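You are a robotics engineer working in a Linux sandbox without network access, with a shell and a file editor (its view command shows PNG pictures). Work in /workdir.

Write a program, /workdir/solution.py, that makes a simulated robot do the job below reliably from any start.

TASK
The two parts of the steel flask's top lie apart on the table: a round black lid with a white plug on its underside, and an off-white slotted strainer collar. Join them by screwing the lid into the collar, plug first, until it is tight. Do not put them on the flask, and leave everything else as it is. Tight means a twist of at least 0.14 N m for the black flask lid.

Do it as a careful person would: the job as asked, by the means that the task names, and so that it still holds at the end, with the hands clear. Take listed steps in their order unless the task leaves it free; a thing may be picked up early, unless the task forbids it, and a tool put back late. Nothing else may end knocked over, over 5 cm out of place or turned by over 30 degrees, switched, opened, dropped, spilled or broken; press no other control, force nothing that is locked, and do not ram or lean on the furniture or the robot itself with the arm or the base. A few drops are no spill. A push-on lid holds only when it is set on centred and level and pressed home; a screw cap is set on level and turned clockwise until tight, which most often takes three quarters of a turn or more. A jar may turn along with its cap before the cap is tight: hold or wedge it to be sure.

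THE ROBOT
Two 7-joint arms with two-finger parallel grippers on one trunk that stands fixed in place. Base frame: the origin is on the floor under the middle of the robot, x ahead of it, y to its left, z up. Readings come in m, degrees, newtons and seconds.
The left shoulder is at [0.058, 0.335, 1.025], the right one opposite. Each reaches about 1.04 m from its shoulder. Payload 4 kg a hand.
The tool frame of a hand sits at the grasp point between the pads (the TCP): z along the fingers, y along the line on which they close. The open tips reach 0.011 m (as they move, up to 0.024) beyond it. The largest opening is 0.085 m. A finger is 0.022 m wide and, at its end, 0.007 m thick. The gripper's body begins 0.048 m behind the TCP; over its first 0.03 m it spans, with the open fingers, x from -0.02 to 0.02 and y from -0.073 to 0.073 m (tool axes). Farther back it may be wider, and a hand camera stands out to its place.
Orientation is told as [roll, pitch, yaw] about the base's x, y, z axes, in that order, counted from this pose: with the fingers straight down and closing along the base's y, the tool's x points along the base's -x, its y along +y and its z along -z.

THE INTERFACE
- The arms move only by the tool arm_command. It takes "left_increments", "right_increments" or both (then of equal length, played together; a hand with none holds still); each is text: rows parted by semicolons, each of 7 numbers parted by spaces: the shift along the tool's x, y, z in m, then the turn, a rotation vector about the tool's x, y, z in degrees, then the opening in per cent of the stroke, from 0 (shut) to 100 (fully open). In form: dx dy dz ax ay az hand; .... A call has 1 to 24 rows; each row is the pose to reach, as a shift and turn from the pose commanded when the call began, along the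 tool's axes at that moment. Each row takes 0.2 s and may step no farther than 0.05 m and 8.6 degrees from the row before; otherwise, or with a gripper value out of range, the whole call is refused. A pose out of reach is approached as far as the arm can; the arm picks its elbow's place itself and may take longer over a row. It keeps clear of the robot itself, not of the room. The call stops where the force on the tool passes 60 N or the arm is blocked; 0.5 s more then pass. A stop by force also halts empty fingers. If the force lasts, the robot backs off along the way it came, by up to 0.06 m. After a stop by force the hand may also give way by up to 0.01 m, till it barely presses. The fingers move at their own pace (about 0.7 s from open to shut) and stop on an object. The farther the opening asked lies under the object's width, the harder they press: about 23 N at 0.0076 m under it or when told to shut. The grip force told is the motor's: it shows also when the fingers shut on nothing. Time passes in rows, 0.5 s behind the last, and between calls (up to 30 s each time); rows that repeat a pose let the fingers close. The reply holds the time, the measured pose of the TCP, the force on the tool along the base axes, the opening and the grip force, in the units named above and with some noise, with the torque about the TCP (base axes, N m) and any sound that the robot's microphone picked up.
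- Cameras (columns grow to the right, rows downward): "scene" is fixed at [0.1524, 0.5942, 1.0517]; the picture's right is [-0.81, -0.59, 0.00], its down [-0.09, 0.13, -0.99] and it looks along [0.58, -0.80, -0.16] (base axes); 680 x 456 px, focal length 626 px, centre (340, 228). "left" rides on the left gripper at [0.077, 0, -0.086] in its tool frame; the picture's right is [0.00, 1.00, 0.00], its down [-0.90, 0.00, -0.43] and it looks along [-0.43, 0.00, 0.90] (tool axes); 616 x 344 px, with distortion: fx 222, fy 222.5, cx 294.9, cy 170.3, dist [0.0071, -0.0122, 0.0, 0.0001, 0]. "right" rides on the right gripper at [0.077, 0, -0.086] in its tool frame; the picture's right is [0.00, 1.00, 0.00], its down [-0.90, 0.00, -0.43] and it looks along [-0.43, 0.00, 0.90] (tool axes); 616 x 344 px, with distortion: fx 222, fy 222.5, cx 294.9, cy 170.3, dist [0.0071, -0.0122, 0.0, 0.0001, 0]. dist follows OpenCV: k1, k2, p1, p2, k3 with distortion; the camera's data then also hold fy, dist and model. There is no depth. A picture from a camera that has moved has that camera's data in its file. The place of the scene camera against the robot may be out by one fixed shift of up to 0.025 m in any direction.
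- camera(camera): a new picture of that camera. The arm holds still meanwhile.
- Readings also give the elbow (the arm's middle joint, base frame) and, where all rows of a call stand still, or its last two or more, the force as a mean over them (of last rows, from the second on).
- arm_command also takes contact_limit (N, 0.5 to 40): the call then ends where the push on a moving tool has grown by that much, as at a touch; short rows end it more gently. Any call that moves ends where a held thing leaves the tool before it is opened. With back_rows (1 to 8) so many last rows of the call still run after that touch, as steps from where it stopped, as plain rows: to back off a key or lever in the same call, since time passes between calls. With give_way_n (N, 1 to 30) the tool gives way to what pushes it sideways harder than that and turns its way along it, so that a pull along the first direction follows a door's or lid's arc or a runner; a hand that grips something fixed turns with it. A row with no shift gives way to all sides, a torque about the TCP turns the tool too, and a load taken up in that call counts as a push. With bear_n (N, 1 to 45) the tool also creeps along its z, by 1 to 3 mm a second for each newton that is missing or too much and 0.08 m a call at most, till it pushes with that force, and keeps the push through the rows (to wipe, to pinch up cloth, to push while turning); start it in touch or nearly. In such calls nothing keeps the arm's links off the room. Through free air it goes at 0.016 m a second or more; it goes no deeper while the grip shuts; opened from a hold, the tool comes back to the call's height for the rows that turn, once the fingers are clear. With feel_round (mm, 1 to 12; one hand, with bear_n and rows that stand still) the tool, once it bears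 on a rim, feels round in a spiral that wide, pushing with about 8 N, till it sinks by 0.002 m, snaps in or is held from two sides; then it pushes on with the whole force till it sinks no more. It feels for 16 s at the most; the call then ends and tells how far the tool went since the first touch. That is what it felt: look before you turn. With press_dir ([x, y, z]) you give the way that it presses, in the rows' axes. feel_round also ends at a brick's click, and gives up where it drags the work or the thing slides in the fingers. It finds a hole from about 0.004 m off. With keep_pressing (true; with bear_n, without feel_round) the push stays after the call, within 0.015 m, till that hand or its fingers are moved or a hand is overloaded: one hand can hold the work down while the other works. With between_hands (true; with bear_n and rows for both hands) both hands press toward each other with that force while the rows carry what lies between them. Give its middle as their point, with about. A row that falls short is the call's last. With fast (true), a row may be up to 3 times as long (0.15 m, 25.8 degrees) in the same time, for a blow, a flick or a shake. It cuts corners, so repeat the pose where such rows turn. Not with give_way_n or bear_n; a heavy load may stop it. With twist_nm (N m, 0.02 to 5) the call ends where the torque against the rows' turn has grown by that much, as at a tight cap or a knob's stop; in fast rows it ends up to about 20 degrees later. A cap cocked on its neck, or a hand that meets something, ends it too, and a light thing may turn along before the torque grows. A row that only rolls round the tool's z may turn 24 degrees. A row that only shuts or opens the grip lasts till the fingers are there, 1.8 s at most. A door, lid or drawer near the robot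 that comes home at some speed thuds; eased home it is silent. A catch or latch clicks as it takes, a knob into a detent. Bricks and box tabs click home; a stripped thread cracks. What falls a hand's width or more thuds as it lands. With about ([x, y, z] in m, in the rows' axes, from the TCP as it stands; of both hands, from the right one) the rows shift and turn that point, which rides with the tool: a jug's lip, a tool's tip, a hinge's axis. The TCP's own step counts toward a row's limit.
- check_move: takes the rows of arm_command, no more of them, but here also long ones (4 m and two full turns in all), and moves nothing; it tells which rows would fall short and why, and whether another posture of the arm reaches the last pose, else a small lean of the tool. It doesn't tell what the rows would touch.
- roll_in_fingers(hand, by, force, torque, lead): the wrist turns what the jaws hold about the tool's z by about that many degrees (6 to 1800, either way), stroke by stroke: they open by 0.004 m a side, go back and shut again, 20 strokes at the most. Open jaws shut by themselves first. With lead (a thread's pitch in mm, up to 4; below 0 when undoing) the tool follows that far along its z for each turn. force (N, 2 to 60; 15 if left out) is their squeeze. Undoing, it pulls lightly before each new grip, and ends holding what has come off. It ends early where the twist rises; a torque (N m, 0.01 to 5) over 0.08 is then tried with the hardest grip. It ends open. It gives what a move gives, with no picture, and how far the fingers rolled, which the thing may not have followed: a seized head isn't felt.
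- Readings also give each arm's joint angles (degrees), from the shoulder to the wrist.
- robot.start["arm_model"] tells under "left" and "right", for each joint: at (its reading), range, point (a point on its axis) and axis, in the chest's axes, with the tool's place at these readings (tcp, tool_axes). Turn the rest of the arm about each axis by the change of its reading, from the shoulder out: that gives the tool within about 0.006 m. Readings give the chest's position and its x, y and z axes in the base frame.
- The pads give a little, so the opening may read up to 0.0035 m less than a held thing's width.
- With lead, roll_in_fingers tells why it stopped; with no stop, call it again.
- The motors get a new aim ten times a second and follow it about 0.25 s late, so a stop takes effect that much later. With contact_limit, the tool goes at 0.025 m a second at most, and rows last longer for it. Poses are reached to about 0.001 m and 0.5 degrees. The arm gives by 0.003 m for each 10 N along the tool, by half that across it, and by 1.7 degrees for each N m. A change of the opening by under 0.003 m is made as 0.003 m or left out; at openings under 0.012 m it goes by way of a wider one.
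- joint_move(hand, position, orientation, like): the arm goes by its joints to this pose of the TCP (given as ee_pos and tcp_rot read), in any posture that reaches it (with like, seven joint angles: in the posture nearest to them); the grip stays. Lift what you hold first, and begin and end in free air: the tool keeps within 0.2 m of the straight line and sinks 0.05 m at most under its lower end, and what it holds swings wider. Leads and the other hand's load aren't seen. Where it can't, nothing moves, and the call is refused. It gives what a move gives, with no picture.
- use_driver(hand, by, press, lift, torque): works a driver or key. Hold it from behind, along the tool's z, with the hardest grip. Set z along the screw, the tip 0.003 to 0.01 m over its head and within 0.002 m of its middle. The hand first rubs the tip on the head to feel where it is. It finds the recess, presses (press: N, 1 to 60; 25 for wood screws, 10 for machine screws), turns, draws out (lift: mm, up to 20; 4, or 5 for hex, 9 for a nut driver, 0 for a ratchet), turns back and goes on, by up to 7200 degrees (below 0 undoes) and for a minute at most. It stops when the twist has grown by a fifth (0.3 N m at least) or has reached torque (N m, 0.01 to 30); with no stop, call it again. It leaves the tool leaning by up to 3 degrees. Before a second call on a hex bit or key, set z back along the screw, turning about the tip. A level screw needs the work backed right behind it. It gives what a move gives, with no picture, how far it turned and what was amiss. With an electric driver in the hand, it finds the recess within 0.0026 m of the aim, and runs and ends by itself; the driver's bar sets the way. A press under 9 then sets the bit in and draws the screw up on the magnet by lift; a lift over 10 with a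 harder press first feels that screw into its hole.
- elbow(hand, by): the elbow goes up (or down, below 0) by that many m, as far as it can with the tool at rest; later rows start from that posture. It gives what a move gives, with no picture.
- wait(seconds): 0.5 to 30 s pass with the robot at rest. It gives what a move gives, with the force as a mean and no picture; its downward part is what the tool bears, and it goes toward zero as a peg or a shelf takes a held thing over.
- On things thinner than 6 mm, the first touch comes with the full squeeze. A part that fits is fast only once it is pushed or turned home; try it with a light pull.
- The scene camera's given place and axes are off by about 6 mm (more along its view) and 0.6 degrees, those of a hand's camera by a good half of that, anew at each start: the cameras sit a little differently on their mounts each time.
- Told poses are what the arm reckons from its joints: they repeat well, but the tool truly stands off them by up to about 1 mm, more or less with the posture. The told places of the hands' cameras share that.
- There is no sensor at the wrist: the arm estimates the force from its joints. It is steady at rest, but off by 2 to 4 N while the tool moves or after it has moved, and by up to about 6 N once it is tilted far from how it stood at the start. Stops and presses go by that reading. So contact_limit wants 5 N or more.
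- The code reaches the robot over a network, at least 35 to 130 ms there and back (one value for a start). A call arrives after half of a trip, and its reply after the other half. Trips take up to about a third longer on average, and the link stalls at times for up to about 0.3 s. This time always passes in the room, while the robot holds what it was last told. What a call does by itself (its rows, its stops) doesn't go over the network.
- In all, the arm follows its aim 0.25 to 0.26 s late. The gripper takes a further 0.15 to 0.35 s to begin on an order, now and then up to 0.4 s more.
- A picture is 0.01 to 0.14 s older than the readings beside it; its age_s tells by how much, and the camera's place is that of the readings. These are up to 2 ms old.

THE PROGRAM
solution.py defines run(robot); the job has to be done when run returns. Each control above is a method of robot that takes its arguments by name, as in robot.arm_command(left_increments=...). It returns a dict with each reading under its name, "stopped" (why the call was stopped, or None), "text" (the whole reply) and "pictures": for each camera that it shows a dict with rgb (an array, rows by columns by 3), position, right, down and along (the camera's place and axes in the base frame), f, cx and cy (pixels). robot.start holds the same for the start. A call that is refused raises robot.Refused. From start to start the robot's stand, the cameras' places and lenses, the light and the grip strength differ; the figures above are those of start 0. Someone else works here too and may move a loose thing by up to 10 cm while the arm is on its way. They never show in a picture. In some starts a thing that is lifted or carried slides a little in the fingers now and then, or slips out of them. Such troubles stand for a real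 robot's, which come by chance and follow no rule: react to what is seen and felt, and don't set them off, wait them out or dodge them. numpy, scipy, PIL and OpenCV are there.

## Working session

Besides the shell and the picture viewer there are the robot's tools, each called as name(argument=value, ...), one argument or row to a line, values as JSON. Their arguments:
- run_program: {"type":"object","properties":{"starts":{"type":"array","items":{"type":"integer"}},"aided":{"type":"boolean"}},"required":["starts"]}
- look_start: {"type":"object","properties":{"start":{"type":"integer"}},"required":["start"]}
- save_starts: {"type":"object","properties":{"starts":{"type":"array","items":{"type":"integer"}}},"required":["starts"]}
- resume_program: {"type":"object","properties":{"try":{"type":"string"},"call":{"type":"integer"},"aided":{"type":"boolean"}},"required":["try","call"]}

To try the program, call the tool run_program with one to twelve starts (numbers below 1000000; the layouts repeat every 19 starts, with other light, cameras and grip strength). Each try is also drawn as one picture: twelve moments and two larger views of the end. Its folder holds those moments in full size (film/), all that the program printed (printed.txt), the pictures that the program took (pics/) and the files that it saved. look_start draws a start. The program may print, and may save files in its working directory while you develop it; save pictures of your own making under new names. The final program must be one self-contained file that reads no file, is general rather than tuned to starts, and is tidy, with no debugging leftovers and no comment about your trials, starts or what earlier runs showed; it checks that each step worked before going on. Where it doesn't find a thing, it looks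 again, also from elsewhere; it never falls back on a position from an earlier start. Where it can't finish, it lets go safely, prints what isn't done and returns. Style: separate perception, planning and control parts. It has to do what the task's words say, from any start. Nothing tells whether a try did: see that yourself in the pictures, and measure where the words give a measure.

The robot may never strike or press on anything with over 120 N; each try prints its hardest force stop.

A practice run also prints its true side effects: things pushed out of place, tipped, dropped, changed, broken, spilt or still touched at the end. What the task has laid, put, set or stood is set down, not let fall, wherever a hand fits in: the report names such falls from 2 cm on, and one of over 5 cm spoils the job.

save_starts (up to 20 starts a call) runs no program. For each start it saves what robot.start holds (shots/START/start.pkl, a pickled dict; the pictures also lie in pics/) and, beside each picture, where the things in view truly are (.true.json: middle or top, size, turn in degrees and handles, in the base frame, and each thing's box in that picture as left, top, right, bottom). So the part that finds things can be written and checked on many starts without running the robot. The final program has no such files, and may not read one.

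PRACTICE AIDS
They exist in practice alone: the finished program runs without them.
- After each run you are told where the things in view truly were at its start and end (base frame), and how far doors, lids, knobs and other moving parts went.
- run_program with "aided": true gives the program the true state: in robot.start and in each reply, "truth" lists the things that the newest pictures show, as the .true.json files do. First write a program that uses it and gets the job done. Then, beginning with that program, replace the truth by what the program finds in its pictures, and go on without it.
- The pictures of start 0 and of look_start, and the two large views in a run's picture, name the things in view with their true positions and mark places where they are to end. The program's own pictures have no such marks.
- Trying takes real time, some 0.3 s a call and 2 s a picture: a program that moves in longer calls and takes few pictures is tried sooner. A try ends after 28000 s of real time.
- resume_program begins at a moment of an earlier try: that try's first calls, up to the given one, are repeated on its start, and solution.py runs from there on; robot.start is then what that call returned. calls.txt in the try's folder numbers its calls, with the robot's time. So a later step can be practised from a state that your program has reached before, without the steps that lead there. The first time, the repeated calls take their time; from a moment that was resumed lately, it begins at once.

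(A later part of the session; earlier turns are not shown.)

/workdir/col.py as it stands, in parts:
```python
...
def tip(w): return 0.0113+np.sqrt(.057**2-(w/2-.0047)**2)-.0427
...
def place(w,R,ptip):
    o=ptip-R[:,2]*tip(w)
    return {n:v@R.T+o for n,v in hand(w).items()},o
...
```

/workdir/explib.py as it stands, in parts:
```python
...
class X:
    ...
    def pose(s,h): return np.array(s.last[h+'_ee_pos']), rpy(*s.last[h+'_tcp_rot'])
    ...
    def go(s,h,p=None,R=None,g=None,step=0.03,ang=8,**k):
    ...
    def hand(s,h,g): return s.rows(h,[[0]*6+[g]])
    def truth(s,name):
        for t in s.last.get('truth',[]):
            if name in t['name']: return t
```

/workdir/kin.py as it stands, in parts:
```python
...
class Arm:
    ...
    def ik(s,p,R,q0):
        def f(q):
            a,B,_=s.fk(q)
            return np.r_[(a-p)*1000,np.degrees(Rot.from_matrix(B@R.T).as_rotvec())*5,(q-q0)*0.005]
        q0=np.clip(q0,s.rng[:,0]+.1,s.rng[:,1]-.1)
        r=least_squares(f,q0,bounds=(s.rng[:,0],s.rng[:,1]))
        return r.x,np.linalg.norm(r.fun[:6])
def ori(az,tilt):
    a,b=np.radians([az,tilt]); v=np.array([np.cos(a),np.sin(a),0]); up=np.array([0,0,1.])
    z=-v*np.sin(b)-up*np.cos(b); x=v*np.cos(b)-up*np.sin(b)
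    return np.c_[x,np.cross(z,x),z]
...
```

resume_program(
  try="002_start3",
  call=8,
  aided=true,
)

```text
start 3: the program ran to its end; ended at 21 s after 6 calls; force stops 0; side effects: flask collar was pushed out of place; picture: runs/009_start3/film.png
truly, at the start (base frame, m): white strainer collar middle [0.686, -0.052, 0.758], turned -90.0 degrees; wipe pack lid middle [0.635, -0.255, 0.79], turned to -0.0 degrees (shut 0.0, open 150.0); wet wipe pack middle [0.635, -0.256, 0.766], turned -158.0 degrees; crumpled wipe middle [0.591, -0.052, 0.748], its own corners [[0.568, 0.014, 0.745], [0.54, -0.071, 0.75], [0.612, -0.13, 0.749], [0.606, 0.031, 0.743]], 51% lying open; black flask lid middle [0.644, 0.078, 0.752], turned -90.0 degrees; used toothpick middle [0.647, 0.002, 0.741], turned -114.0 degrees; steel flask middle [0.821, -0.08, 0.846], turned 150.0 degrees; folded wipe middle [0.746, 0.084, 0.74], its own corners [[0.811, 0.148, 0.74], [0.778, -0.014, 0.74], [0.72, 0.008, 0.74], [0.805, 0.143, 0.741]], 63% lying open; water bottle middle [0.869, -0.005, 0.829], turned -90.0 degrees
truly, at the end (base frame, m): 
truly, parts that move: wipe pack lid turns from 0 (shut) to 150 (open) degrees: -0 at the start, -0 to -0 on the way, -0 at the end
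down [0.7008, -0.4201, 0.7769] [0.0, 0.0, 0.0] F [0.0, -0.2, 1.6] T 0.08 0.0637 22.0 stopped in row 11 (right hand): the force on the tool changed by as mu ([0.702, -0.42, 0.759], -90.0, [0.644, 0.078, 0.752], -90.0, 'rel', 0.0)
```

```bash
cd /workdir
cat > col2.py <<'E'
from col import *
for al in (25,28):
    R=ori(180,al-90)
    low=np.array([0.001,0,0.743]); H,o=place(.073,R,low+R[:,0]*.011)
    print('alpha',al,'tcp',o.round(4),{n:round(float(v[:,2].min()),3) for n,v in H.items()})
    T={n:cKDTree(v) for n,v in H.items()}
    for be in (35,40,45,50):
        for zt in (0.774,0.777):
            row=[]
            for ph in (0,10,15,20,30):
                best=(1,); b2=(1,'')
                for w in (.064,.074):
                    R2=ori(ph,-be); f=np.array([np.cos(np.radians(ph)),np.sin(np.radians(ph)),0])
                    S,o2=place(w,R2,np.array([0,0,zt])-0.002*f+R2[:,0]*.011-R2[:,2]*(tip(.064)-tip(w)))
                    for n,v in S.items():
                        for m,t in T.items():
                            d=t.query(v,distance_upper_bound=.05)[0].min()
                            if d<best[0]: best=(d,n[:2]+'-'+m[:2])
                            if d<b2[0] and n not in('finger','link') : b2=(d,n[:2]+'-'+m[:2])
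                row.append(f'{ph}:{best[0]*1000:.0f}{best[1]}/{b2[0]*1000:.0f}{b2[1]}')
            print('  lean',be,zt,' '.join(row),'low',round(min(v[:,2].min() for n,v in S.items() if n!='finger'),3))
E
python3 col2.py
cat > k2.py <<'E'
from kin import *
st=pickle.load(open('shots/3/start.pkl','rb'))
L,Rr=Arm(st,'left'),Arm(st,'right')
np.set_printoptions(precision=0,suppress=True)
for lid in [(0.694,0.128),(0.736,-0.052)]:
    for v in (160,180,220,260,270,280,290):
        q,e=Rr.ik(np.r_[lid,0.795],ori(v+180,-45),Rr.at+[0,0,0,0,0,0,-150]); print('screw',lid,v,q,round(e,1))
    for u in (75,80,85,90):
        q,e=L.ik(np.r_[lid,0.76],ori(u+180,-64),L.at); print('hold',lid,u,q,round(e,1))
E
python3 k2.py
```

```text
alpha 25 tcp [ 0.0108 -0.      0.7597] {'finger': 0.743, 'link': 0.751, 'body': 0.762, 'block': 0.743, 'cam': 0.857, 'white': 0.844}
  lean 35 0.774 0:7fi-li/41ca-ca 10:3fi-li/38ca-ca 15:1fi-li/37ca-ca 20:0fi-li/36ca-ca 30:0fi-li/35ca-ca low 0.803
  lean 35 0.777 0:7fi-li/43ca-ca 10:3fi-li/40ca-ca 15:2fi-li/39ca-ca 20:1fi-li/38ca-ca 30:0fi-li/37ca-ca low 0.806
  lean 40 0.774 0:7fi-fi/1000 10:3fi-li/48ca-ca 15:2fi-li/47ca-ca 20:0fi-li/46ca-ca 30:0fi-li/44ca-ca low 0.8
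  lean 40 0.777 0:9fi-li/1000 10:5fi-li/1000 15:4fi-li/49ca-ca 20:2fi-li/48ca-ca 30:0fi-li/46ca-ca low 0.803
  lean 45 0.774 0:7fi-fi/1000 10:4fi-li/1000 15:3fi-fi/1000 20:1fi-li/1000 30:0fi-li/1000 low 0.797
  lean 45 0.777 0:10fi-fi/1000 10:6fi-li/1000 15:5fi-li/1000 20:3fi-li/1000 30:0fi-li/1000 low 0.8
  lean 50 0.774 0:7fi-fi/1000 10:5fi-fi/1000 15:3fi-fi/1000 20:2fi-fi/1000 30:0fi-li/1000 low 0.794
  lean 50 0.777 0:10fi-fi/1000 10:7fi-fi/1000 15:6fi-fi/1000 20:4fi-fi/1000 30:0fi-li/1000 low 0.797
alpha 28 tcp [ 0.0099 -0.      0.7602] {'finger': 0.743, 'link': 0.753, 'body': 0.765, 'block': 0.748, 'cam': 0.86, 'white': 0.85}
  lean 35 0.774 0:4fi-li/33ca-ca 10:1fi-li/30ca-ca 15:1fi-li/29ca-ca 20:0fi-li/28ca-ca 30:0fi-li/27ca-ca low 0.803
  lean 35 0.777 0:5fi-li/35ca-ca 10:1fi-li/32ca-ca 15:1fi-li/31ca-ca 20:0fi-li/30ca-ca 30:0fi-li/29ca-ca low 0.806
  lean 40 0.774 0:5fi-li/44ca-ca 10:2fi-li/41ca-ca 15:0fi-li/40ca-ca 20:0fi-li/39ca-ca 30:0fi-fi/37ca-ca low 0.8
  lean 40 0.777 0:6fi-li/45ca-ca 10:2fi-li/43ca-ca 15:1fi-li/41ca-ca 20:0fi-li/40ca-ca 30:0fi-li/38ca-ca low 0.803
  lean 45 0.774 0:7fi-fi/1000 10:2fi-li/1000 15:1fi-li/50ca-ca 20:0fi-li/48ca-ca 30:0fi-fi/45ca-ca low 0.797
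  lean 45 0.777 0:8fi-li/1000 10:4fi-li/1000 15:3fi-li/1000 20:1fi-li/50ca-ca 30:0fi-li/47ca-ca low 0.8
  lean 50 0.774 0:7fi-fi/1000 10:4fi-fi/1000 15:2fi-fi/1000 20:1fi-li/1000 30:0fi-li/1000 low 0.794
  lean 50 0.777 0:9fi-fi/1000 10:5fi-li/1000 15:4fi-li/1000 20:2fi-li/1000 30:0fi-li/1000 low 0.797
screw (0.694, 0.128) 160 [ 48.  73.  -8.  43.  60.  62. -99.] 0.0
screw (0.694, 0.128) 180 [  39.   65.  -20.   66.   83.   46. -103.] 0.0
screw (0.694, 0.128) 220 [  7.  74. -60.  79. 114.  35. -69.] 0.0
screw (0.694, 0.128) 260 [  1.  81. -65.  57.  36.  37.  46.] 0.0
screw (0.694, 0.128) 270 [  4.  84. -67.  45.  29.  51.  63.] 0.0
screw (0.694, 0.128) 280 [ 10.  87. -64.  26.  21.  67.  79.] 0.0
screw (0.694, 0.128) 290 [  21.   92. -175.    2.  130.   87.   89.] 11.6
hold (0.694, 0.128) 75 [-12.  95. -47.  22. -11.  90. 112.] 0.0
hold (0.694, 0.128) 80 [-16.  90. -44.  36. -16.  79. 113.] 0.0
hold (0.694, 0.128) 85 [-20.  87. -42.  46. -20.  70. 115.] 0.0
hold (0.694, 0.128) 90 [-22.  85. -41.  55. -24.  61. 116.] 0.0
screw (0.736, -0.052) 160 [  27.   62.  -20.   74.   85.   51. -114.] 0.0
screw (0.736, -0.052) 180 [   5.   68.  -50.   86.  115.   55. -107.] 0.0
screw (0.736, -0.052) 220 [  1.  58. -24.  89.  30.  -5.   3.] 0.0
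screw (0.736, -0.052) 260 [-17.  83. -69.  58.  33.  48.  62.] 0.0
screw (0.736, -0.052) 270 [-12.  85. -68.  44.  26.  62.  76.] 0.0
screw (0.736, -0.052) 280 [ -4.  87. -64.  25.  20.  79.  90.] 0.0
screw (0.736, -0.052) 290 [   7.   92. -175.    2.  131.   97.   99.] 13.0
hold (0.736, -0.052) 75 [  11.   99.  111.    2. -175.   89.  100.] 21.8
hold (0.736, -0.052) 80 [  11.   99.  109.    2. -173.   87.   98.] 5.6
hold (0.736, -0.052) 85 [  1.  95. -50.  23. -15.  69. 102.] 0.0
hold (0.736, -0.052) 90 [ -3.  91. -47.  37. -21.  57. 104.] 0.0
```

```bash
cd /workdir; cat > proto.py <<'E'
UP=np.array([0,0,1.])
def ori(az,tilt):
    a,b=np.radians([az,tilt]); v=np.array([np.cos(a),np.sin(a),0])
    z=-v*np.sin(b)-UP*np.cos(b); x=v*np.cos(b)-UP*np.sin(b)
    return np.c_[x,np.cross(z,x),z]
def tip(w): return 0.0113+np.sqrt(.057**2-(w/2-.0047)**2)-.0427
def hv(a): return np.array([np.cos(np.radians(a)),np.sin(np.radians(a)),0])
def gp(xy,z,v,lean,w,back=0.002):
    R=ori(v+180,-lean); c=np.array([xy[0],xy[1],z])+back*hv(v)
    return c+R[:,0]*.011-R[:,2]*tip(w),R
def pic(x,cam,tag):
    r=x.r.camera(camera=cam)
    t={n:[a for a in r.get('truth',[]) if n in a['name']] for n in('collar','black')}
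    t={n:(a[0]['centre'],a[0]['tilt'],a[0]['yaw']) for n,a in t.items() if a}
    x.n=getattr(x,'n',0)+1
    import pickle
    pickle.dump(dict(pic=r['pictures'][cam],cam=cam,tag=tag,truth=t,pose=x.pose(cam if cam!='scene' else 'right')),open(f'shot{x.n:02d}_{tag}.pkl','wb'))
    return {n:np.array(a[0]) for n,a in t.items()}
def sh(x,tag,h='right'):
    l=x.last
    c=x.truth('collar'); b=x.truth('black')
    print(tag,l[h+'_ee_pos'],l[h+'_tcp_rot'],'F',l[h+'_contact_force'],'T',l[h+'_ft_torque'][2],l[h+'_opening'],l[h+'_finger_force'],[int(a) for a in l[h+'_joint angles']],(l['stopped'] or '')[:75],(c['centre'],c['tilt'],b['centre'],'rel',(b['yaw']-c['yaw'])%360) if c and b else None)
def turn(x,h,centre,deg,step,pre=(),post=(),g=None,**k):
    p,R=x.pose(h); ab=R.T@(np.array([centre[0],centre[1],p[2]])-p); ax=R.T@UP
    n=int(np.ceil(abs(deg)/step)); g=x.grip[h] if g is None else g
    rows=[[0]*6+[a] for a in pre]+[[0,0,0,*(ax*deg*i/n),g] for i in range(1,n+1)]+[[0,0,0,*(ax*deg),a] for a in post]
    if 'bear_n' in k: k['press_dir']=list(-ax)
    return x.rows(h,rows,about=list(ab),**k)
def run(robot):
    x=X(robot); T=0.74
    x.go('left',[0.50,0.36,1.02])
    x.go('right',[0.58,-0.10,1.02],ori(180,10)); sh(x,'survey'); t=pic(x,'right','survey')
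    c,l=t['collar'],t['black']
    x.go('right',[0.58,-0.06,1.02],ori(100,-10)); pic(x,'right','survey')
    p,R=gp(l,T+0.13,215,45,.085,0.03); x.go('right',p,R); sh(x,'overlid'); pic(x,'right','lid')
    p,R=gp(l,T+0.07,255,45,.085); x.go('right',p,R); sh(x,'overlid'); pic(x,'right','lid')
    p,R=gp(l,T+0.07,185,45,.085); x.go('right',p,R); sh(x,'overlid'); l=pic(x,'right','lid')['black']
    V=235
    p,R=gp(c,T+0.08,V,45,.085); x.go('right',p,R); sh(x,'overcollar'); c=pic(x,'right','collar')['collar']
    p,R=gp(c,T+0.019,V,45,.064); x.go('right',p,R,step=0.015); sh(x,'atcollar'); pic(x,'right','collar')
    x.hand('right',0); sh(x,'grip'); pic(x,'right','held')
    x.go('right',p+[0,0,0.032],step=0.012); sh(x,'lift')
    p,R=gp(l+0.075*(c-l)/np.linalg.norm(c-l),T+0.051,V,45,.064); x.go('right',p,R,step=0.015); sh(x,'near'); l=pic(x,'right','near')['black']
    p,R=gp(l,T+0.051,V,45,.064); x.go('right',p,R,step=0.015); sh(x,'over'); pic(x,'right','over')
    x.go('right',p-[0,0,0.03],R,step=0.002,contact_limit=6); sh(x,'set'); pic(x,'right','set')
    v=V
    for k in range(4):
        turn(x,'right',l,175-v,7,bear_n=8); sh(x,'run')
        if k==3: break
        turn(x,'right',l,90,8,pre=[90],post=[0],g=90); v=265; sh(x,'back')
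    x.hand('right',100)
    p,R=gp(l,T+0.10,215,45,.085); x.go('right',x.pose('right')[0]+[0,0,0.06]); x.go('right',p,R); l=pic(x,'right','asm')['collar']
    U=85
    p,R=gp(l,T+0.003,U,64,.073,0.001)
    x.go('left',[0.58,0.30,0.95],R); sh(x,'lturn','left')
    x.go('left',p-R[:,2]*0.08,R); sh(x,'lnear','left'); pic(x,'left','asmleft')
    x.go('left',p,R,step=0.01); sh(x,'lat','left')
    x.hand('left',0); sh(x,'lgrip','left'); pic(x,'left','asmleft')
    p,R=gp(l,T+0.06,U+180+12,45,.064); x.go('right',p,R); sh(x,'rover')
    p,R=gp(l,T+0.036,U+180+12,45,.064); x.go('right',p,R,step=0.006); sh(x,'rat')
    x.hand('right',0); sh(x,'rgrip'); pic(x,'scene','two')
    for k in range(12):
        turn(x,'right',l,-2,1); sh(x,'tight'); print('    left T',x.last['left_ft_torque'][2],x.last['left_contact_force'])
    pic(x,'scene','two')
    x.hand('right',100); x.go('right',x.pose('right')[0]+[0,0,0.06]); x.hand('left',100)
    p,R=x.pose('left'); x.go('left',p-R[:,2]*0.1)
E
cat explib.py proto.py > solution.py
```

```text
(no output)
```

run_program(
  starts=[7],
  aided=true,
)

```text
start 7: the program ran to its end; ended at 96 s after 62 calls; force stops 0; side effects: flask collar on the floor; flask lid on the floor; flask collar was pushed out of place; picture: runs/010_start7/film.png
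truly, at the start (base frame, m): white strainer collar middle [0.736, -0.002, 0.758], turned -90.0 degrees; wipe pack lid middle [0.685, -0.205, 0.79], turned to -0.0 degrees (shut 0.0, open 150.0); wet wipe pack middle [0.685, -0.206, 0.766], turned -158.0 degrees; crumpled wipe middle [0.641, -0.002, 0.748], its own corners [[0.618, 0.064, 0.745], [0.59, -0.021, 0.75], [0.663, -0.08, 0.749], [0.656, 0.081, 0.743]], 51% lying open; black flask lid middle [0.694, 0.128, 0.752], turned -90.0 degrees; used toothpick middle [0.698, 0.052, 0.741], turned -114.0 degrees; steel flask middle [0.871, -0.03, 0.846], turned 150.0 degrees; folded wipe middle [0.796, 0.134, 0.74], its own corners [[0.861, 0.198, 0.74], [0.828, 0.036, 0.74], [0.77, 0.058, 0.74], [0.855, 0.193, 0.741]], 63% lying open
truly, at the end (base frame, m): used toothpick middle [0.698, 0.052, 0.741], turned -114.0 degrees; crumpled wipe middle [0.641, -0.002, 0.748], its own corners [[0.618, 0.064, 0.745], [0.59, -0.021, 0.75], [0.663, -0.08, 0.749], [0.656, 0.081, 0.743]], 51% lying open; folded wipe middle [0.797, 0.133, 0.74], its own corners [[0.86, 0.199, 0.74], [0.831, 0.036, 0.74], [0.772, 0.056, 0.74], [0.854, 0.194, 0.741]], 63% lying open
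truly, parts that move: wipe pack lid turns from 0 (shut) to 150 (open) degrees: -0 at the start, -0 to -0 on the way, -0 at the end; flat remote number six key slides from 0 (shut) to 1 (open) mm: -0 at the start, -0 to -0 on the way, -0 at the end; flat remote number nine key slides from 0 (shut) to 1 (open) mm: -0 at the start, -0 to -0 on the way, -0 at the end; flat remote number three key slides from 0 (shut) to 1 (open) mm: -0 at the start, -0 to -0 on the way, -0 at the end; flat remote brighter key slides from 0 (shut) to 1 (open) mm: -0 at the start, -0 to -0 on the way, -0 at the end; flat remote power key slides from 0 (shut) to 1 (open) mm: -0 at the start, -0 to -0 on the way, -0 at the end; flat remote channel up key slides from 0 (shut) to 1 (open) mm: -0 at the start, -0 to -0 on the way, -0 at the end; flat remote channel down key slides from 0 (shut) to 1 (open) mm: -0 at the start, -0 to -0 on the way, -0 at the end
at [0.5173, 0.2827, 0.7603] [0.6, 63.7, 85.6] F [2.1, -2.5, -0.7] T -0.51 0.0852 0.0 [-49, 79, -43, 83, -11, 60, 126]  None
lgrip [0.5173, 0.2831, 0.7594] [0.6, 63.7, 85.4] F [1.5, -1.2, -1.0] T -0.48 0.0 16.4 [-48, 79, -43, 83, -11, 61, 126]  None
rover [0.5186, 0.2655, 0.8219] [-0.4, 45.0, -83.5] F [-0.6, 1.7, -3.2] T -0.19 0.0848 0.1 [13, 77, -65, 65, 38, 35, 41]  None
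rat [0.5178, 0.2656, 0.7966] [0.2, 45.3, -82.7] F [0.1, 2.3, -2.4] T -0.05 0.0848 0.1 [13, 79, -65, 65, 39, 33, 43]  None
rgrip [0.5173, 0.266, 0.796] [0.4, 44.9, -82.5] F [0.3, 0.5, -2.3] T -0.04 0.0 18.5 [13, 79, -64, 65, 39, 33, 43]  None
tight [0.5176, 0.2659, 0.7964] [0.4, 45.0, -84.6] F [0.3, 2.2, -2.8] T 0.0 0.0 18.8 [13, 78, -63, 67, 39, 30, 40]  None
    left T -0.53 [1.7, -1.4, -1.4]
tight [0.5173, 0.2658, 0.796] [0.2, 45.0, -86.5] F [0.6, 1.7, -3.6] T 0.03 0.0 18.9 [14, 77, -61, 69, 39, 27, 37]  None
    left T -0.52 [1.6, -1.3, -1.5]
tight [0.5168, 0.266, 0.7962] [0.2, 45.0, -88.6] F [0.0, 1.1, -2.1] T -0.07 0.0 19.1 [14, 75, -58, 71, 39, 24, 33]  None
    left T -0.54 [1.7, -1.2, -1.5]
tight [0.5165, 0.2654, 0.7964] [0.2, 44.9, -90.4] F [0.1, 1.5, -1.9] T -0.16 0.0 18.5 [15, 74, -56, 72, 39, 22, 30]  None
    left T -0.53 [1.6, -1.3, -1.4]
tight [0.5158, 0.266, 0.7966] [0.1, 45.0, -92.7] F [-0.4, 2.3, -3.0] T -0.18 0.0 18.3 [16, 72, -53, 74, 39, 19, 27]  None
    left T -0.54 [1.7, -1.4, -1.5]
tight [0.516, 0.2661, 0.7967] [0.1, 45.0, -94.7] F [-0.5, 1.6, -2.8] T -0.23 0.0 18.5 [16, 71, -51, 75, 38, 16, 24]  None
    left T -0.53 [1.6, -1.3, -1.4]
tight [0.5159, 0.2662, 0.797] [0.0, 45.0, -96.7] F [-1.3, 1.8, -2.8] T -0.29 0.0 18.3 [18, 69, -48, 77, 38, 13, 21]  None
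    left T -0.52 [1.6, -1.3, -1.4]
tight [0.5157, 0.2658, 0.7961] [0.0, 44.9, -98.6] F [-0.4, 2.1, -1.8] T -0.18 0.0 18.9 [19, 67, -45, 78, 37, 11, 18]  None
    left T -0.54 [1.7, -1.3, -1.4]
tight [0.5157, 0.2665, 0.7964] [-0.1, 45.0, -100.8] F [0.4, 1.2, -3.3] T -0.19 0.0 18.5 [21, 66, -42, 79, 36, 8, 15]  None
    left T -0.55 [1.7, -1.3, -1.4]
tight [0.5153, 0.2659, 0.7967] [-0.1, 44.9, -103.0] F [-1.1, 0.9, -2.6] T -0.21 0.0 18.7 [23, 64, -38, 81, 35, 6, 12]  None
    left T -0.54 [1.7, -1.2, -1.4]
tight [0.5155, 0.2661, 0.797] [0.4, 44.7, -104.4] F [-0.2, 1.7, -3.2] T -0.19 0.0 18.4 [25, 62, -34, 82, 33, 4, 9]  None
    left T -0.54 [1.7, -1.3, -1.5]
tight [0.5153, 0.2667, 0.7973] [-0.1, 45.0, -106.6] F [-0.2, 1.3, -2.7] T -0.23 0.0 18.7 [27, 61, -32, 82, 32, 2, 7]  None
    left T -0.52 [1.5, -1.2, -1.5]
```

```bash
cd /workdir; head -30 runs/010_start7/printed.txt | cut -c1-290
```

```text
survey [0.5801, -0.0995, 1.019] [-0.1, -9.5, 0.0] F [-0.9, 0.4, -0.2] T 0.0 0.0852 0.1 [5, 36, -39, 69, 28, 74, 136]  ([0.736, -0.002, 0.758], 180, [0.694, 0.128, 0.752], 'rel', 0.0)
overlid [0.6691, 0.1105, 0.8858] [-0.2, 45.2, -145.0] F [-0.3, 1.9, 0.0] T -0.29 0.0852 0.0 [36, 45, 1, 87, -10, 2, 9]  ([0.736, -0.002, 0.758], 180, [0.694, 0.128, 0.752], 'rel', 0.0)
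overlid [0.6923, 0.1267, 0.8262] [-0.2, 44.7, -105.3] F [1.2, 1.1, -1.5] T -0.07 0.0852 0.2 [4, 70, -47, 62, 12, 29, 51]  ([0.736, -0.002, 0.758], 180, [0.694, 0.128, 0.752], 'rel', 0.0)
overlid [0.6933, 0.1265, 0.8253] [-0.6, 45.1, -175.4] F [-0.9, 0.0, 2.4] T -0.11 0.0852 0.2 [68, 66, 49, 72, -30, 19, -27]  ([0.736, -0.002, 0.758], 180, [0.694, 0.128, 0.752], 'rel', 0.0)
overcollar [0.7337, -0.0023, 0.8361] [0.5, 45.0, -124.3] F [0.3, 1.5, -1.6] T -0.23 0.0852 0.2 [-5, 62, -41, 78, 15, 13, 36]  ([0.736, -0.002, 0.758], 180, [0.694, 0.128, 0.752], 'rel', 0.0)
atcollar [0.7323, -0.009, 0.7805] [-0.3, 45.0, -125.3] F [-0.5, 1.8, -2.5] T -0.29 0.0852 0.0 [-6, 67, -40, 79, 16, 8, 37]  ([0.736, -0.002, 0.758], 180, [0.694, 0.128, 0.752], 'rel', 0.0)
grip [0.7323, -0.0089, 0.7806] [-0.3, 45.0, -125.3] F [0.0, 1.9, -2.2] T -0.26 0.0636 22.8 [-6, 67, -40, 79, 16, 8, 37]  ([0.738, -0.002, 0.759], 180, [0.694, 0.128, 0.752], 'rel', 0.0)
lift [0.7312, -0.0077, 0.8121] [-0.3, 44.9, -125.3] F [-1.1, 1.9, -2.2] T -0.38 0.0636 23.2 [-6, 64, -41, 79, 15, 11, 36]  ([0.737, -0.001, 0.79], 180, [0.694, 0.128, 0.752], 'rel', 0.0)
near [0.7134, 0.0509, 0.8119] [0.2, 44.8, -124.9] F [-0.6, 1.7, -1.2] T -0.42 0.0632 22.0 [2, 62, -35, 79, 13, 7, 31]  ([0.719, 0.057, 0.79], 180, [0.694, 0.128, 0.752], 'rel', 3.0)
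over [0.6896, 0.1217, 0.8114] [0.2, 44.8, -124.9] F [-0.6, 1.4, -1.1] T -0.24 0.0632 22.5 [13, 61, -28, 77, 10, 5, 25]  ([0.696, 0.128, 0.79], 180, [0.694, 0.128, 0.752], 'rel', 3.0)
set [0.6902, 0.1217, 0.7946] [0.0, 45.5, -125.1] F [0.1, 1.4, -1.8] T -0.19 0.0632 22.0 [13, 63, -29, 78, 10, 3, 26] stopped in row 13 (right hand): the force on the tool changed by as much as ([0.696, 0.128, 0.773], 180, [0.696, 0.128, 0.753], 'rel', 3.0)
run [0.6888, 0.1275, 0.7933] [0.1, 45.6, 175.0] F [1.0, -0.1, 9.9] T -0.26 0.0632 22.8 [73, 77, 63, 64, -37, 32, -39]  ([0.698, 0.127, 0.772], 180, [0.698, 0.127, 0.752], 'rel', 54.0)
back [0.6923, 0.1238, 0.7867] [-0.4, 45.6, -95.5] F [-0.2, 1.9, -1.0] T -0.13 0.0624 22.6 [1, 82, -62, 52, 26, 41, 58]  ([0.693, 0.131, 0.773], 180, [0.693, 0.131, 0.753], 'rel', 53.0)
run [0.6917, 0.1286, 0.7846] [-0.3, 46.0, 174.7] F [-1.3, 0.7, 10.6] T -0.19 0.0624 22.5 [73, 77, 61, 64, -34, 30, -42]  ([0.699, 0.129, 0.772], 180, [0.699, 0.129, 0.752], 'rel', 133.0)
back [0.6917, 0.1261, 0.7798] [-0.5, 46.2, -95.6] F [0.1, 1.3, 0.2] T -0.24 0.0636 23.3 [1, 83, -64, 52, 29, 40, 58]  ([0.693, 0.135, 0.772], 180, [0.693, 0.135, 0.752], 'rel', 133.0)
run [0.6938, 0.1309, 0.7782] [-0.5, 46.5, 174.7] F [-0.5, 0.4, 12.2] T -0.02 0.0636 22.7 [72, 78, 60, 63, -33, 29, -44]  ([0.703, 0.131, 0.771], 180, [0.703, 0.131, 0.752], 'rel', 136.0)
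back [0.6887, 0.1268, 0.7695] [-1.3, 46.1, -96.0] F [-0.3, 1.4, -2.6] T -0.1 0.0 12.9 [1, 85, -66, 52, 32, 41, 56]  ([0.695, 0.185, 0.772], 180, [0.695, 0.185, 0.752], 'rel', 114.0)
run [0.6889, 0.1268, 0.7697] [-1.3, 46.1, -96.0] F [-0.5, 0.7, -3.4] T -0.07 0.0 18.7 [1, 85, -66, 52, 32, 41, 56] stopped in row 1 (right hand): the held thing left the tool; the commanded  ([0.676, 0.218, 0.459], 16, [0.68, 0.214, 0.478], 'rel', 245.0)
lturn [0.58, 0.3, 0.9502] [0.2, 64.2, 85.0] F [0.5, -1.9, -1.8] T -0.37 0.0852 0.1 [-45, 64, -48, 69, -18, 80, 112]  None
lnear [0.5243, 0.3553, 0.7945] [-0.4, 64.2, 84.9] F [0.7, -1.3, -0.7] T -0.38 0.0852 0.1 [-52, 77, -43, 75, -10, 73, 126]  None
lat [0.5173, 0.2827, 0.7603] [0.6, 63.7, 85.6] F [2.1, -2.5, -0.7] T -0.51 0.0852 0.0 [-49, 79, -43, 83, -11, 60, 126]  None
lgrip [0.5173, 0.2831, 0.7594] [0.6, 63.7, 85.4] F [1.5, -1.2, -1.0] T -0.48 0.0 16.4 [-48, 79, -43, 83, -11, 61, 126]  None
rover [0.5186, 0.2655, 0.8219] [-0.4, 45.0, -83.5] F [-0.6, 1.7, -3.2] T -0.19 0.0848 0.1 [13, 77, -65, 65, 38, 35, 41]  None
rat [0.5178, 0.2656, 0.7966] [0.2, 45.3, -82.7] F [0.1, 2.3, -2.4] T -0.05 0.0848 0.1 [13, 79, -65, 65, 39, 33, 43]  None
rgrip [0.5173, 0.266, 0.796] [0.4, 44.9, -82.5] F [0.3, 0.5, -2.3] T -0.04 0.0 18.5 [13, 79, -64, 65, 39, 33, 43]  None
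tight [0.5176, 0.2659, 0.7964] [0.4, 45.0, -84.6] F [0.3, 2.2, -2.8] T 0.0 0.0 18.8 [13, 78, -63, 67, 39, 30, 40]  None
    left T -0.53 [1.7, -1.4, -1.4]
tight [0.5173, 0.2658, 0.796] [0.2, 45.0, -86.5] F [0.6, 1.7, -3.6] T 0.03 0.0 18.9 [14, 77, -61, 69, 39, 27, 37]  None
    left T -0.52 [1.6, -1.3, -1.5]
tight [0.5168, 0.266, 0.7962] [0.2, 45.0, -88.6] F [0.0, 1.1, -2.1] T -0.07 0.0 19.1 [14, 75, -58, 71, 39, 24, 33]  None
```

```bash
cd /workdir
cat > mont.py <<'E'
import sys,glob,pickle,numpy as np,cv2
d=sys.argv[1]; fs=sorted(glob.glob(f'runs/{d}/shot*.pkl'))
if len(sys.argv)>2: fs=[fs[int(i)] for i in sys.argv[2].split(',')]
ims=[]
for f in fs:
    s=pickle.load(open(f,'rb')); im=cv2.resize(np.ascontiguousarray(s['pic']['rgb'][:,:,::-1]),(616,344)); cv2.putText(im,f.split('/')[-1],(5,15),0,0.5,(0,255,0),1); ims.append(im)
while len(ims)%3: ims.append(ims[0]*0)
cv2.imwrite('pics/mont.jpg',np.vstack([np.hstack(ims[i:i+3]) for i in range(0,len(ims),3)]))
E
python3 mont.py 010_start7 0,1,2,3,4,5,6,7,8,9,10,12
```

```text
(no output)
```

View /workdir/pics/mont.jpg

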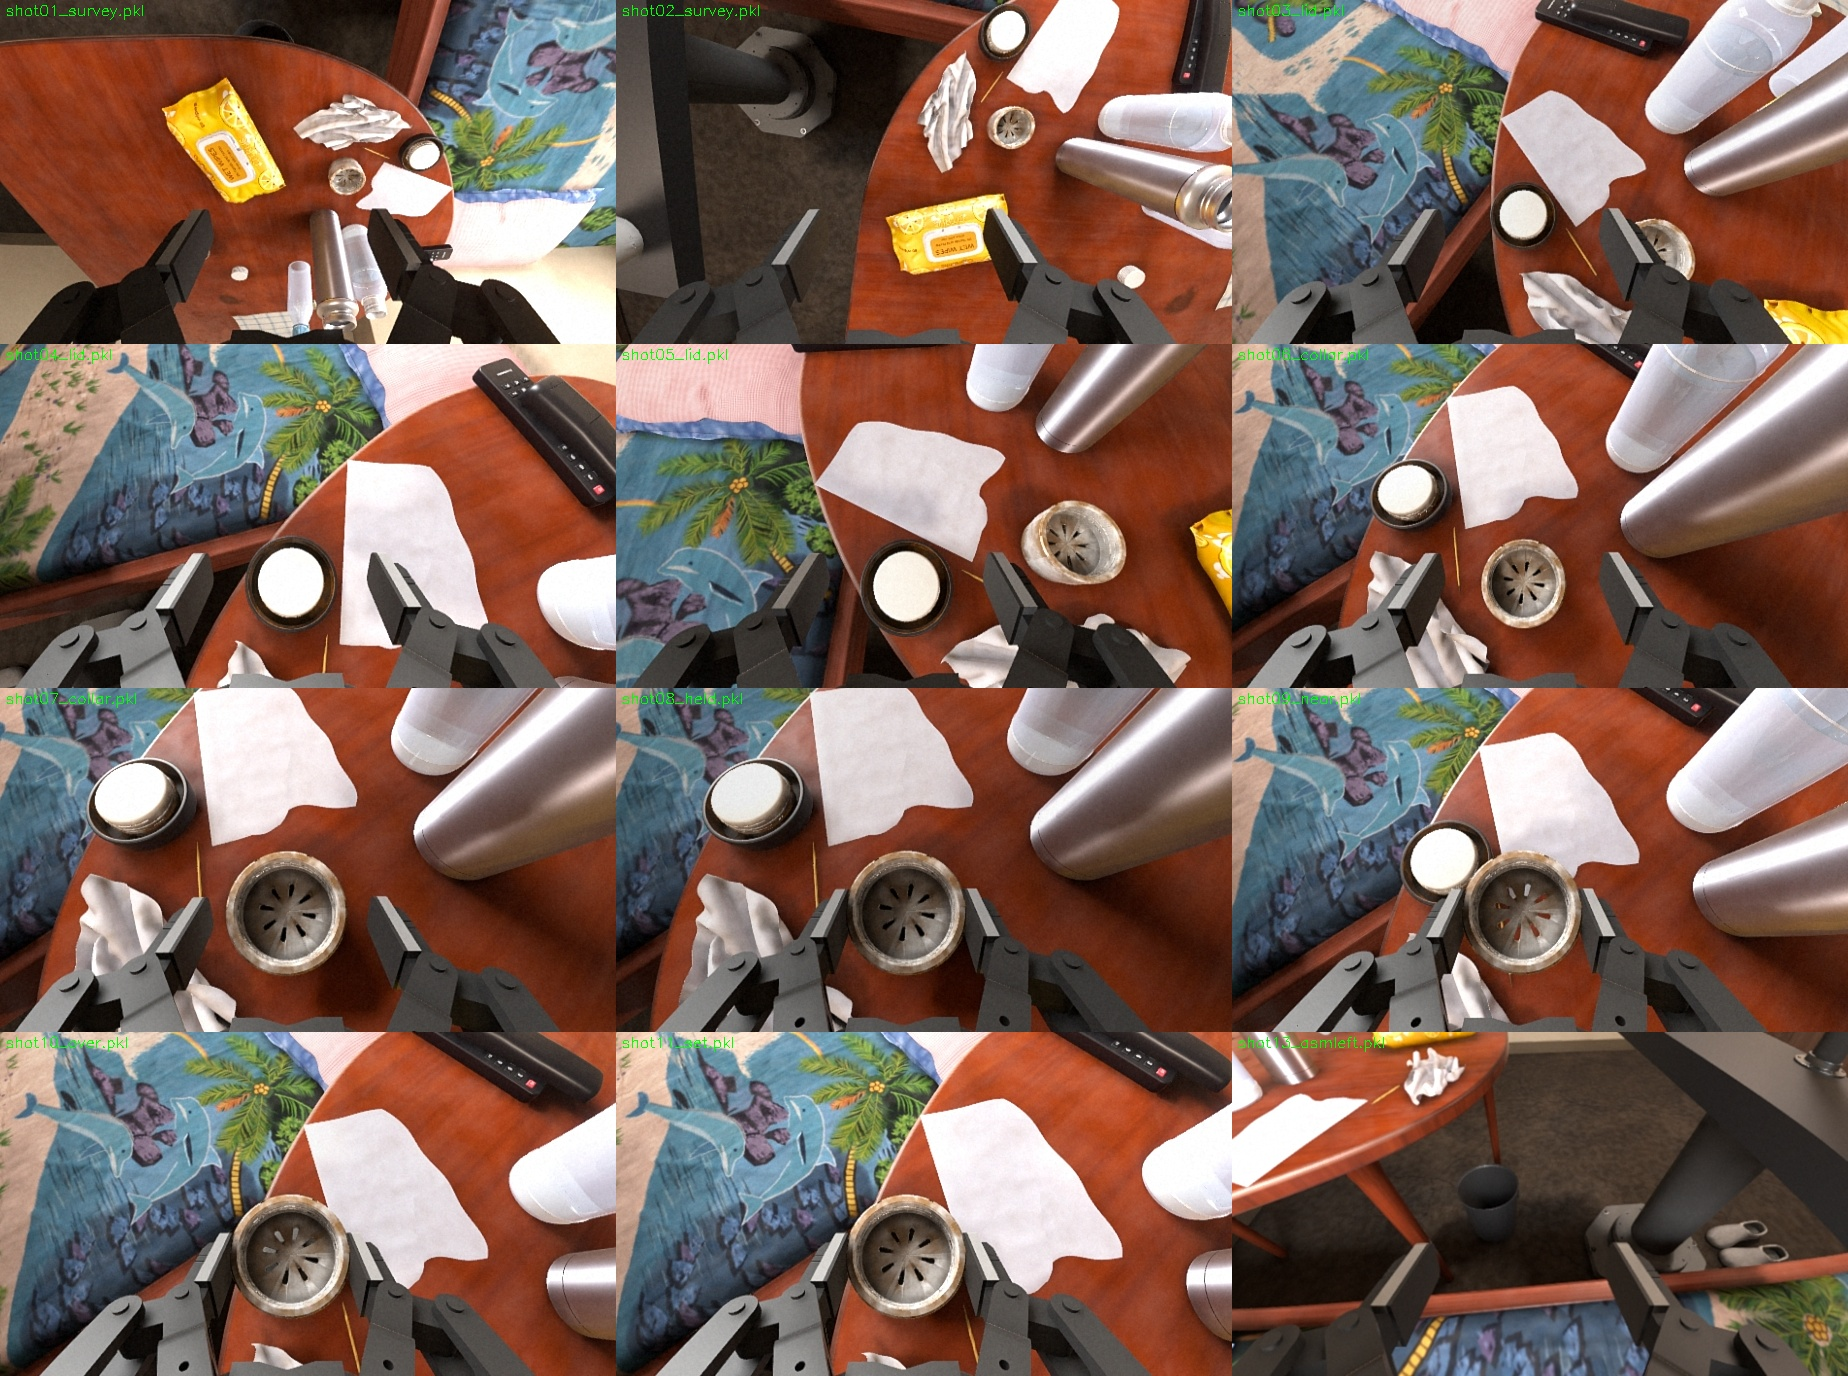

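```bash
cd /workdir; python3 - <<'E'
s=open('proto.py').read()
s=s[:s.index('def run(robot):')]
s+='''def run(robot):
    x=X(robot); T=0.74; U=85; V=U+180
    x.go('left',[0.52,0.36,1.02])
    x.go('right',[0.58,-0.10,1.02],ori(180,5)); t=pic(x,'right','survey')
    c,l=t['collar'],t['black']
    x.go('right',[0.60,-0.10,1.02],ori(100,-25)); t=pic(x,'right','survey')
    p,R=gp(l,T+0.003,U,64,.073,0.001)
    x.go('left',p+[0,0.08,0.2],R); l=pic(x,'left','lid')['black']
    p,R=gp(l,T+0.003,U,64,.073,0.001)
    x.go('left',p+[0,0.0,0.07],R); l=pic(x,'left','lid')['black']
    p,R=gp(l,T+0.003,U,64,.073,0.001)
    x.go('left',p+[0,0.0,0.03],R); l=pic(x,'left','lid')['black']
    x.go('left',p-[0,0,0.006],R,step=0.003,contact_limit=6); sh(x,'ltouch','left')
    x.go('left',x.pose('left')[0]+[0,0,0.003],R); sh(x,'lat','left')
    x.hand('left',0); sh(x,'lgrip','left'); l=pic(x,'left','lidheld')['black']
    p,R=gp(l,T+0.15,V,45,.064,0.04); x.go('right',p,R); pic(x,'right','lid')
    p,R=gp(l,T+0.07,V,45,.064); x.go('right',p,R); sh(x,'overlid'); l=pic(x,'right','lid')['black']
    p,R=gp(c,T+0.07,V-10,45,.064); x.go('right',p,R); sh(x,'overcollar'); c=pic(x,'right','collar')['collar']
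    p,R=gp(c,T+0.07,V-10,45,.064); x.go('right',p,R); c=pic(x,'right','collar')['collar']
    p,R=gp(c,T+0.023,V-10,45,.064); x.go('right',p,R,step=0.012); pic(x,'right','collar')
    x.hand('right',0); sh(x,'grip'); pic(x,'right','held')
    x.go('right',p+[0,0,0.032],step=0.012)
    p,R=gp(l,T+0.055,V+10,45,.064); x.go('right',p,R,step=0.015); sh(x,'over'); pic(x,'right','over')
    x.go('right',p-[0,0,0.03],R,step=0.002,contact_limit=6); sh(x,'set'); pic(x,'right','set')
    z0=x.pose('right')[0][2]
    turn(x,'right',l,-22,4,bear_n=8); sh(x,'first')
    done=22
    for k in range(17):
        x.hand('right',88)
        base=x.last['left_ft_torque'][2]
        p,R=gp(l,T+0.0385-0.004*min(done,360)/360,V+12,45,.064)
        x.go('right',p,R,ang=8); x.hand('right',0)
        if done<310:
            turn(x,'right',l,-24,6); done+=24
            if k%3==0: sh(x,'stroke'); print('    left dT',round(x.last['left_ft_torque'][2]-base,2),x.last['left_contact_force'],x.last['left_ee_pos'])
        else:
            for j in range(6):
                turn(x,'right',l,-4,2); done+=4; sh(x,'fine'); print('    left dT',round(x.last['left_ft_torque'][2]-base,2),x.last['left_contact_force'],x.last['left_tcp_rot'],x.last.get('sound'))
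            if done>400: break
    pic(x,'scene','two'); pic(x,'right','two'); pic(x,'left','two')
    x.hand('right',100); x.go('right',x.pose('right')[0]+[0,0,0.05]); pic(x,'right','asm'); x.hand('left',100)
    p,R=x.pose('left'); x.go('left',p-R[:,2]*0.1+[0,0,0.03]); pic(x,'left','asm')
'''
open('proto.py','w').write(s)
E
cat explib.py proto.py > solution.py
```

```text
(no output)
```

run_program(
  starts=[7],
  aided=true,
)

```text
start 7: the program ran to its end; ended at 164 s after 126 calls; force stops 0; side effects: none; picture: runs/011_start7/film.png
truly, at the start (base frame, m): white strainer collar middle [0.736, -0.002, 0.758], turned -90.0 degrees; wipe pack lid middle [0.685, -0.205, 0.79], turned to -0.0 degrees (shut 0.0, open 150.0); wet wipe pack middle [0.685, -0.206, 0.766], turned -158.0 degrees; crumpled wipe middle [0.641, -0.002, 0.748], its own corners [[0.618, 0.064, 0.745], [0.59, -0.021, 0.75], [0.663, -0.08, 0.749], [0.656, 0.081, 0.743]], 51% lying open; black flask lid middle [0.694, 0.128, 0.752], turned -90.0 degrees; used toothpick middle [0.698, 0.052, 0.741], turned -114.0 degrees; steel flask middle [0.871, -0.03, 0.846], turned 150.0 degrees; folded wipe middle [0.796, 0.134, 0.74], its own corners [[0.861, 0.198, 0.74], [0.828, 0.036, 0.74], [0.77, 0.058, 0.74], [0.855, 0.193, 0.741]], 63% lying open
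truly, at the end (base frame, m): 
truly, parts that move: wipe pack lid turns from 0 (shut) to 150 (open) degrees: -0 at the start, -0 to -0 on the way, -0 at the end; flat remote channel down key slides from 0 (shut) to 1 (open) mm: -0 at the start, -0 to -0 on the way, -0 at the end; flat remote brighter key slides from 0 (shut) to 1 (open) mm: -0 at the start, -0 to -0 on the way, -0 at the end; flat remote back key slides from 0 (shut) to 1 (open) mm: -0 at the start, -0 to -0 on the way, -0 at the end; flat remote number nine key slides from 0 (shut) to 1 (open) mm: -0 at the start, -0 to -0 on the way, -0 at the end; flat remote power key slides from 0 (shut) to 1 (open) mm: -0 at the start, -0 to -0 on the way, -0 at the end; flat remote number six key slides from 0 (shut) to 1 (open) mm: -0 at the start, -0 to -0 on the way, -0 at the end; flat remote number three key slides from 0 (shut) to 1 (open) mm: -0 at the start, -0 to -0 on the way, -0 at the end
 0.127, 0.753], 'rel', 336.0)
    left dT -0.72 [1.3, -1.2, -1.6] [0.3, 63.7, 84.2] None
fine [0.6909, 0.1175, 0.7962] [-0.4, 45.1, -93.8] F [-0.4, -0.2, -1.7] T 0.84 0.062 20.3 [5, 75, -44, 51, 0, 42, 73]  ([0.692, 0.127, 0.769], 179, [0.692, 0.128, 0.753], 'rel', 337.0)
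    left dT -0.92 [1.7, 0.5, -1.8] [0.0, 63.7, 83.7] None
fine [0.6896, 0.1184, 0.7961] [-0.2, 45.3, -97.1] F [-3.1, 0.9, -1.8] T 0.94 0.062 20.1 [4, 74, -44, 56, 0, 36, 70]  ([0.691, 0.128, 0.769], 180, [0.691, 0.128, 0.753], 'rel', 337.0)
    left dT -1.05 [2.0, -0.2, -1.7] [0.3, 63.8, 83.4] None
fine [0.6895, 0.1195, 0.797] [0.2, 45.4, -100.9] F [-2.0, 3.1, -1.7] T 0.9 0.0624 20.5 [4, 72, -42, 61, -1, 30, 67]  ([0.692, 0.129, 0.77], 178, [0.692, 0.128, 0.754], 'rel', 336.0)
    left dT -0.92 [2.8, -1.8, -1.5] [0.9, 63.8, 83.9] None
fine [0.6888, 0.1196, 0.7971] [0.1, 45.4, -104.6] F [-3.6, 2.0, -0.8] T 1.06 0.0628 21.9 [5, 70, -41, 64, -1, 25, 64]  ([0.692, 0.13, 0.771], 178, [0.692, 0.13, 0.754], 'rel', 337.0)
    left dT -1.21 [3.6, -1.5, -1.4] [1.1, 63.7, 84.0] None
fine [0.692, 0.1187, 0.7964] [0.1, 45.2, -85.1] F [-1.4, 0.3, -1.7] T 0.84 0.0636 23.0 [7, 79, -46, 39, 1, 55, 79]  ([0.691, 0.13, 0.769], 179, [0.691, 0.13, 0.753], 'rel', 336.0)
    left dT -1.15 [2.1, -0.2, -1.2] [0.4, 63.6, 83.6] None
fine [0.6916, 0.1182, 0.7962] [0.0, 45.1, -89.6] F [-1.5, 0.5, -0.9] T 0.73 0.0632 22.4 [6, 77, -46, 46, 1, 48, 76]  ([0.692, 0.129, 0.769], 179, [0.692, 0.129, 0.753], 'rel', 337.0)
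    left dT -1.01 [2.7, -1.3, -1.0] [0.5, 63.6, 84.0] None
fine [0.6919, 0.1176, 0.7964] [-0.2, 45.1, -94.1] F [-2.3, -1.0, -0.7] T 0.46 0.0624 20.6 [5, 75, -45, 52, 0, 41, 73]  ([0.694, 0.131, 0.769], 180, [0.694, 0.131, 0.753], 'rel', 337.0)
    left dT -0.65 [2.3, 1.5, -1.1] [0.3, 63.7, 84.3] None
fine [0.6905, 0.1185, 0.7963] [-0.1, 45.2, -97.6] F [-2.3, -0.6, -1.3] T 0.64 0.062 20.1 [4, 74, -43, 56, 0, 36, 70]  ([0.693, 0.13, 0.769], 179, [0.693, 0.13, 0.753], 'rel', 337.0)
    left dT -0.62 [2.2, 0.9, -1.2] [0.4, 63.7, 84.0] None
fine [0.69, 0.119, 0.7972] [0.3, 45.6, -101.1] F [-2.5, 0.0, 0.4] T 0.95 0.0624 20.9 [4, 72, -43, 61, 0, 29, 67]  ([0.693, 0.131, 0.77], 178, [0.693, 0.131, 0.754], 'rel', 336.0)
    left dT -1.11 [3.7, 0.6, -1.5] [0.4, 63.7, 83.7] None
fine [0.6894, 0.1196, 0.7981] [0.2, 45.4, -104.9] F [-3.6, -1.2, 0.7] T 1.08 0.0628 21.3 [5, 70, -41, 65, -1, 25, 63]  ([0.693, 0.132, 0.771], 176, [0.693, 0.131, 0.755], 'rel', 337.0)
    left dT -1.18 [4.5, 1.0, -1.3] [0.9, 63.7, 84.1] None
```

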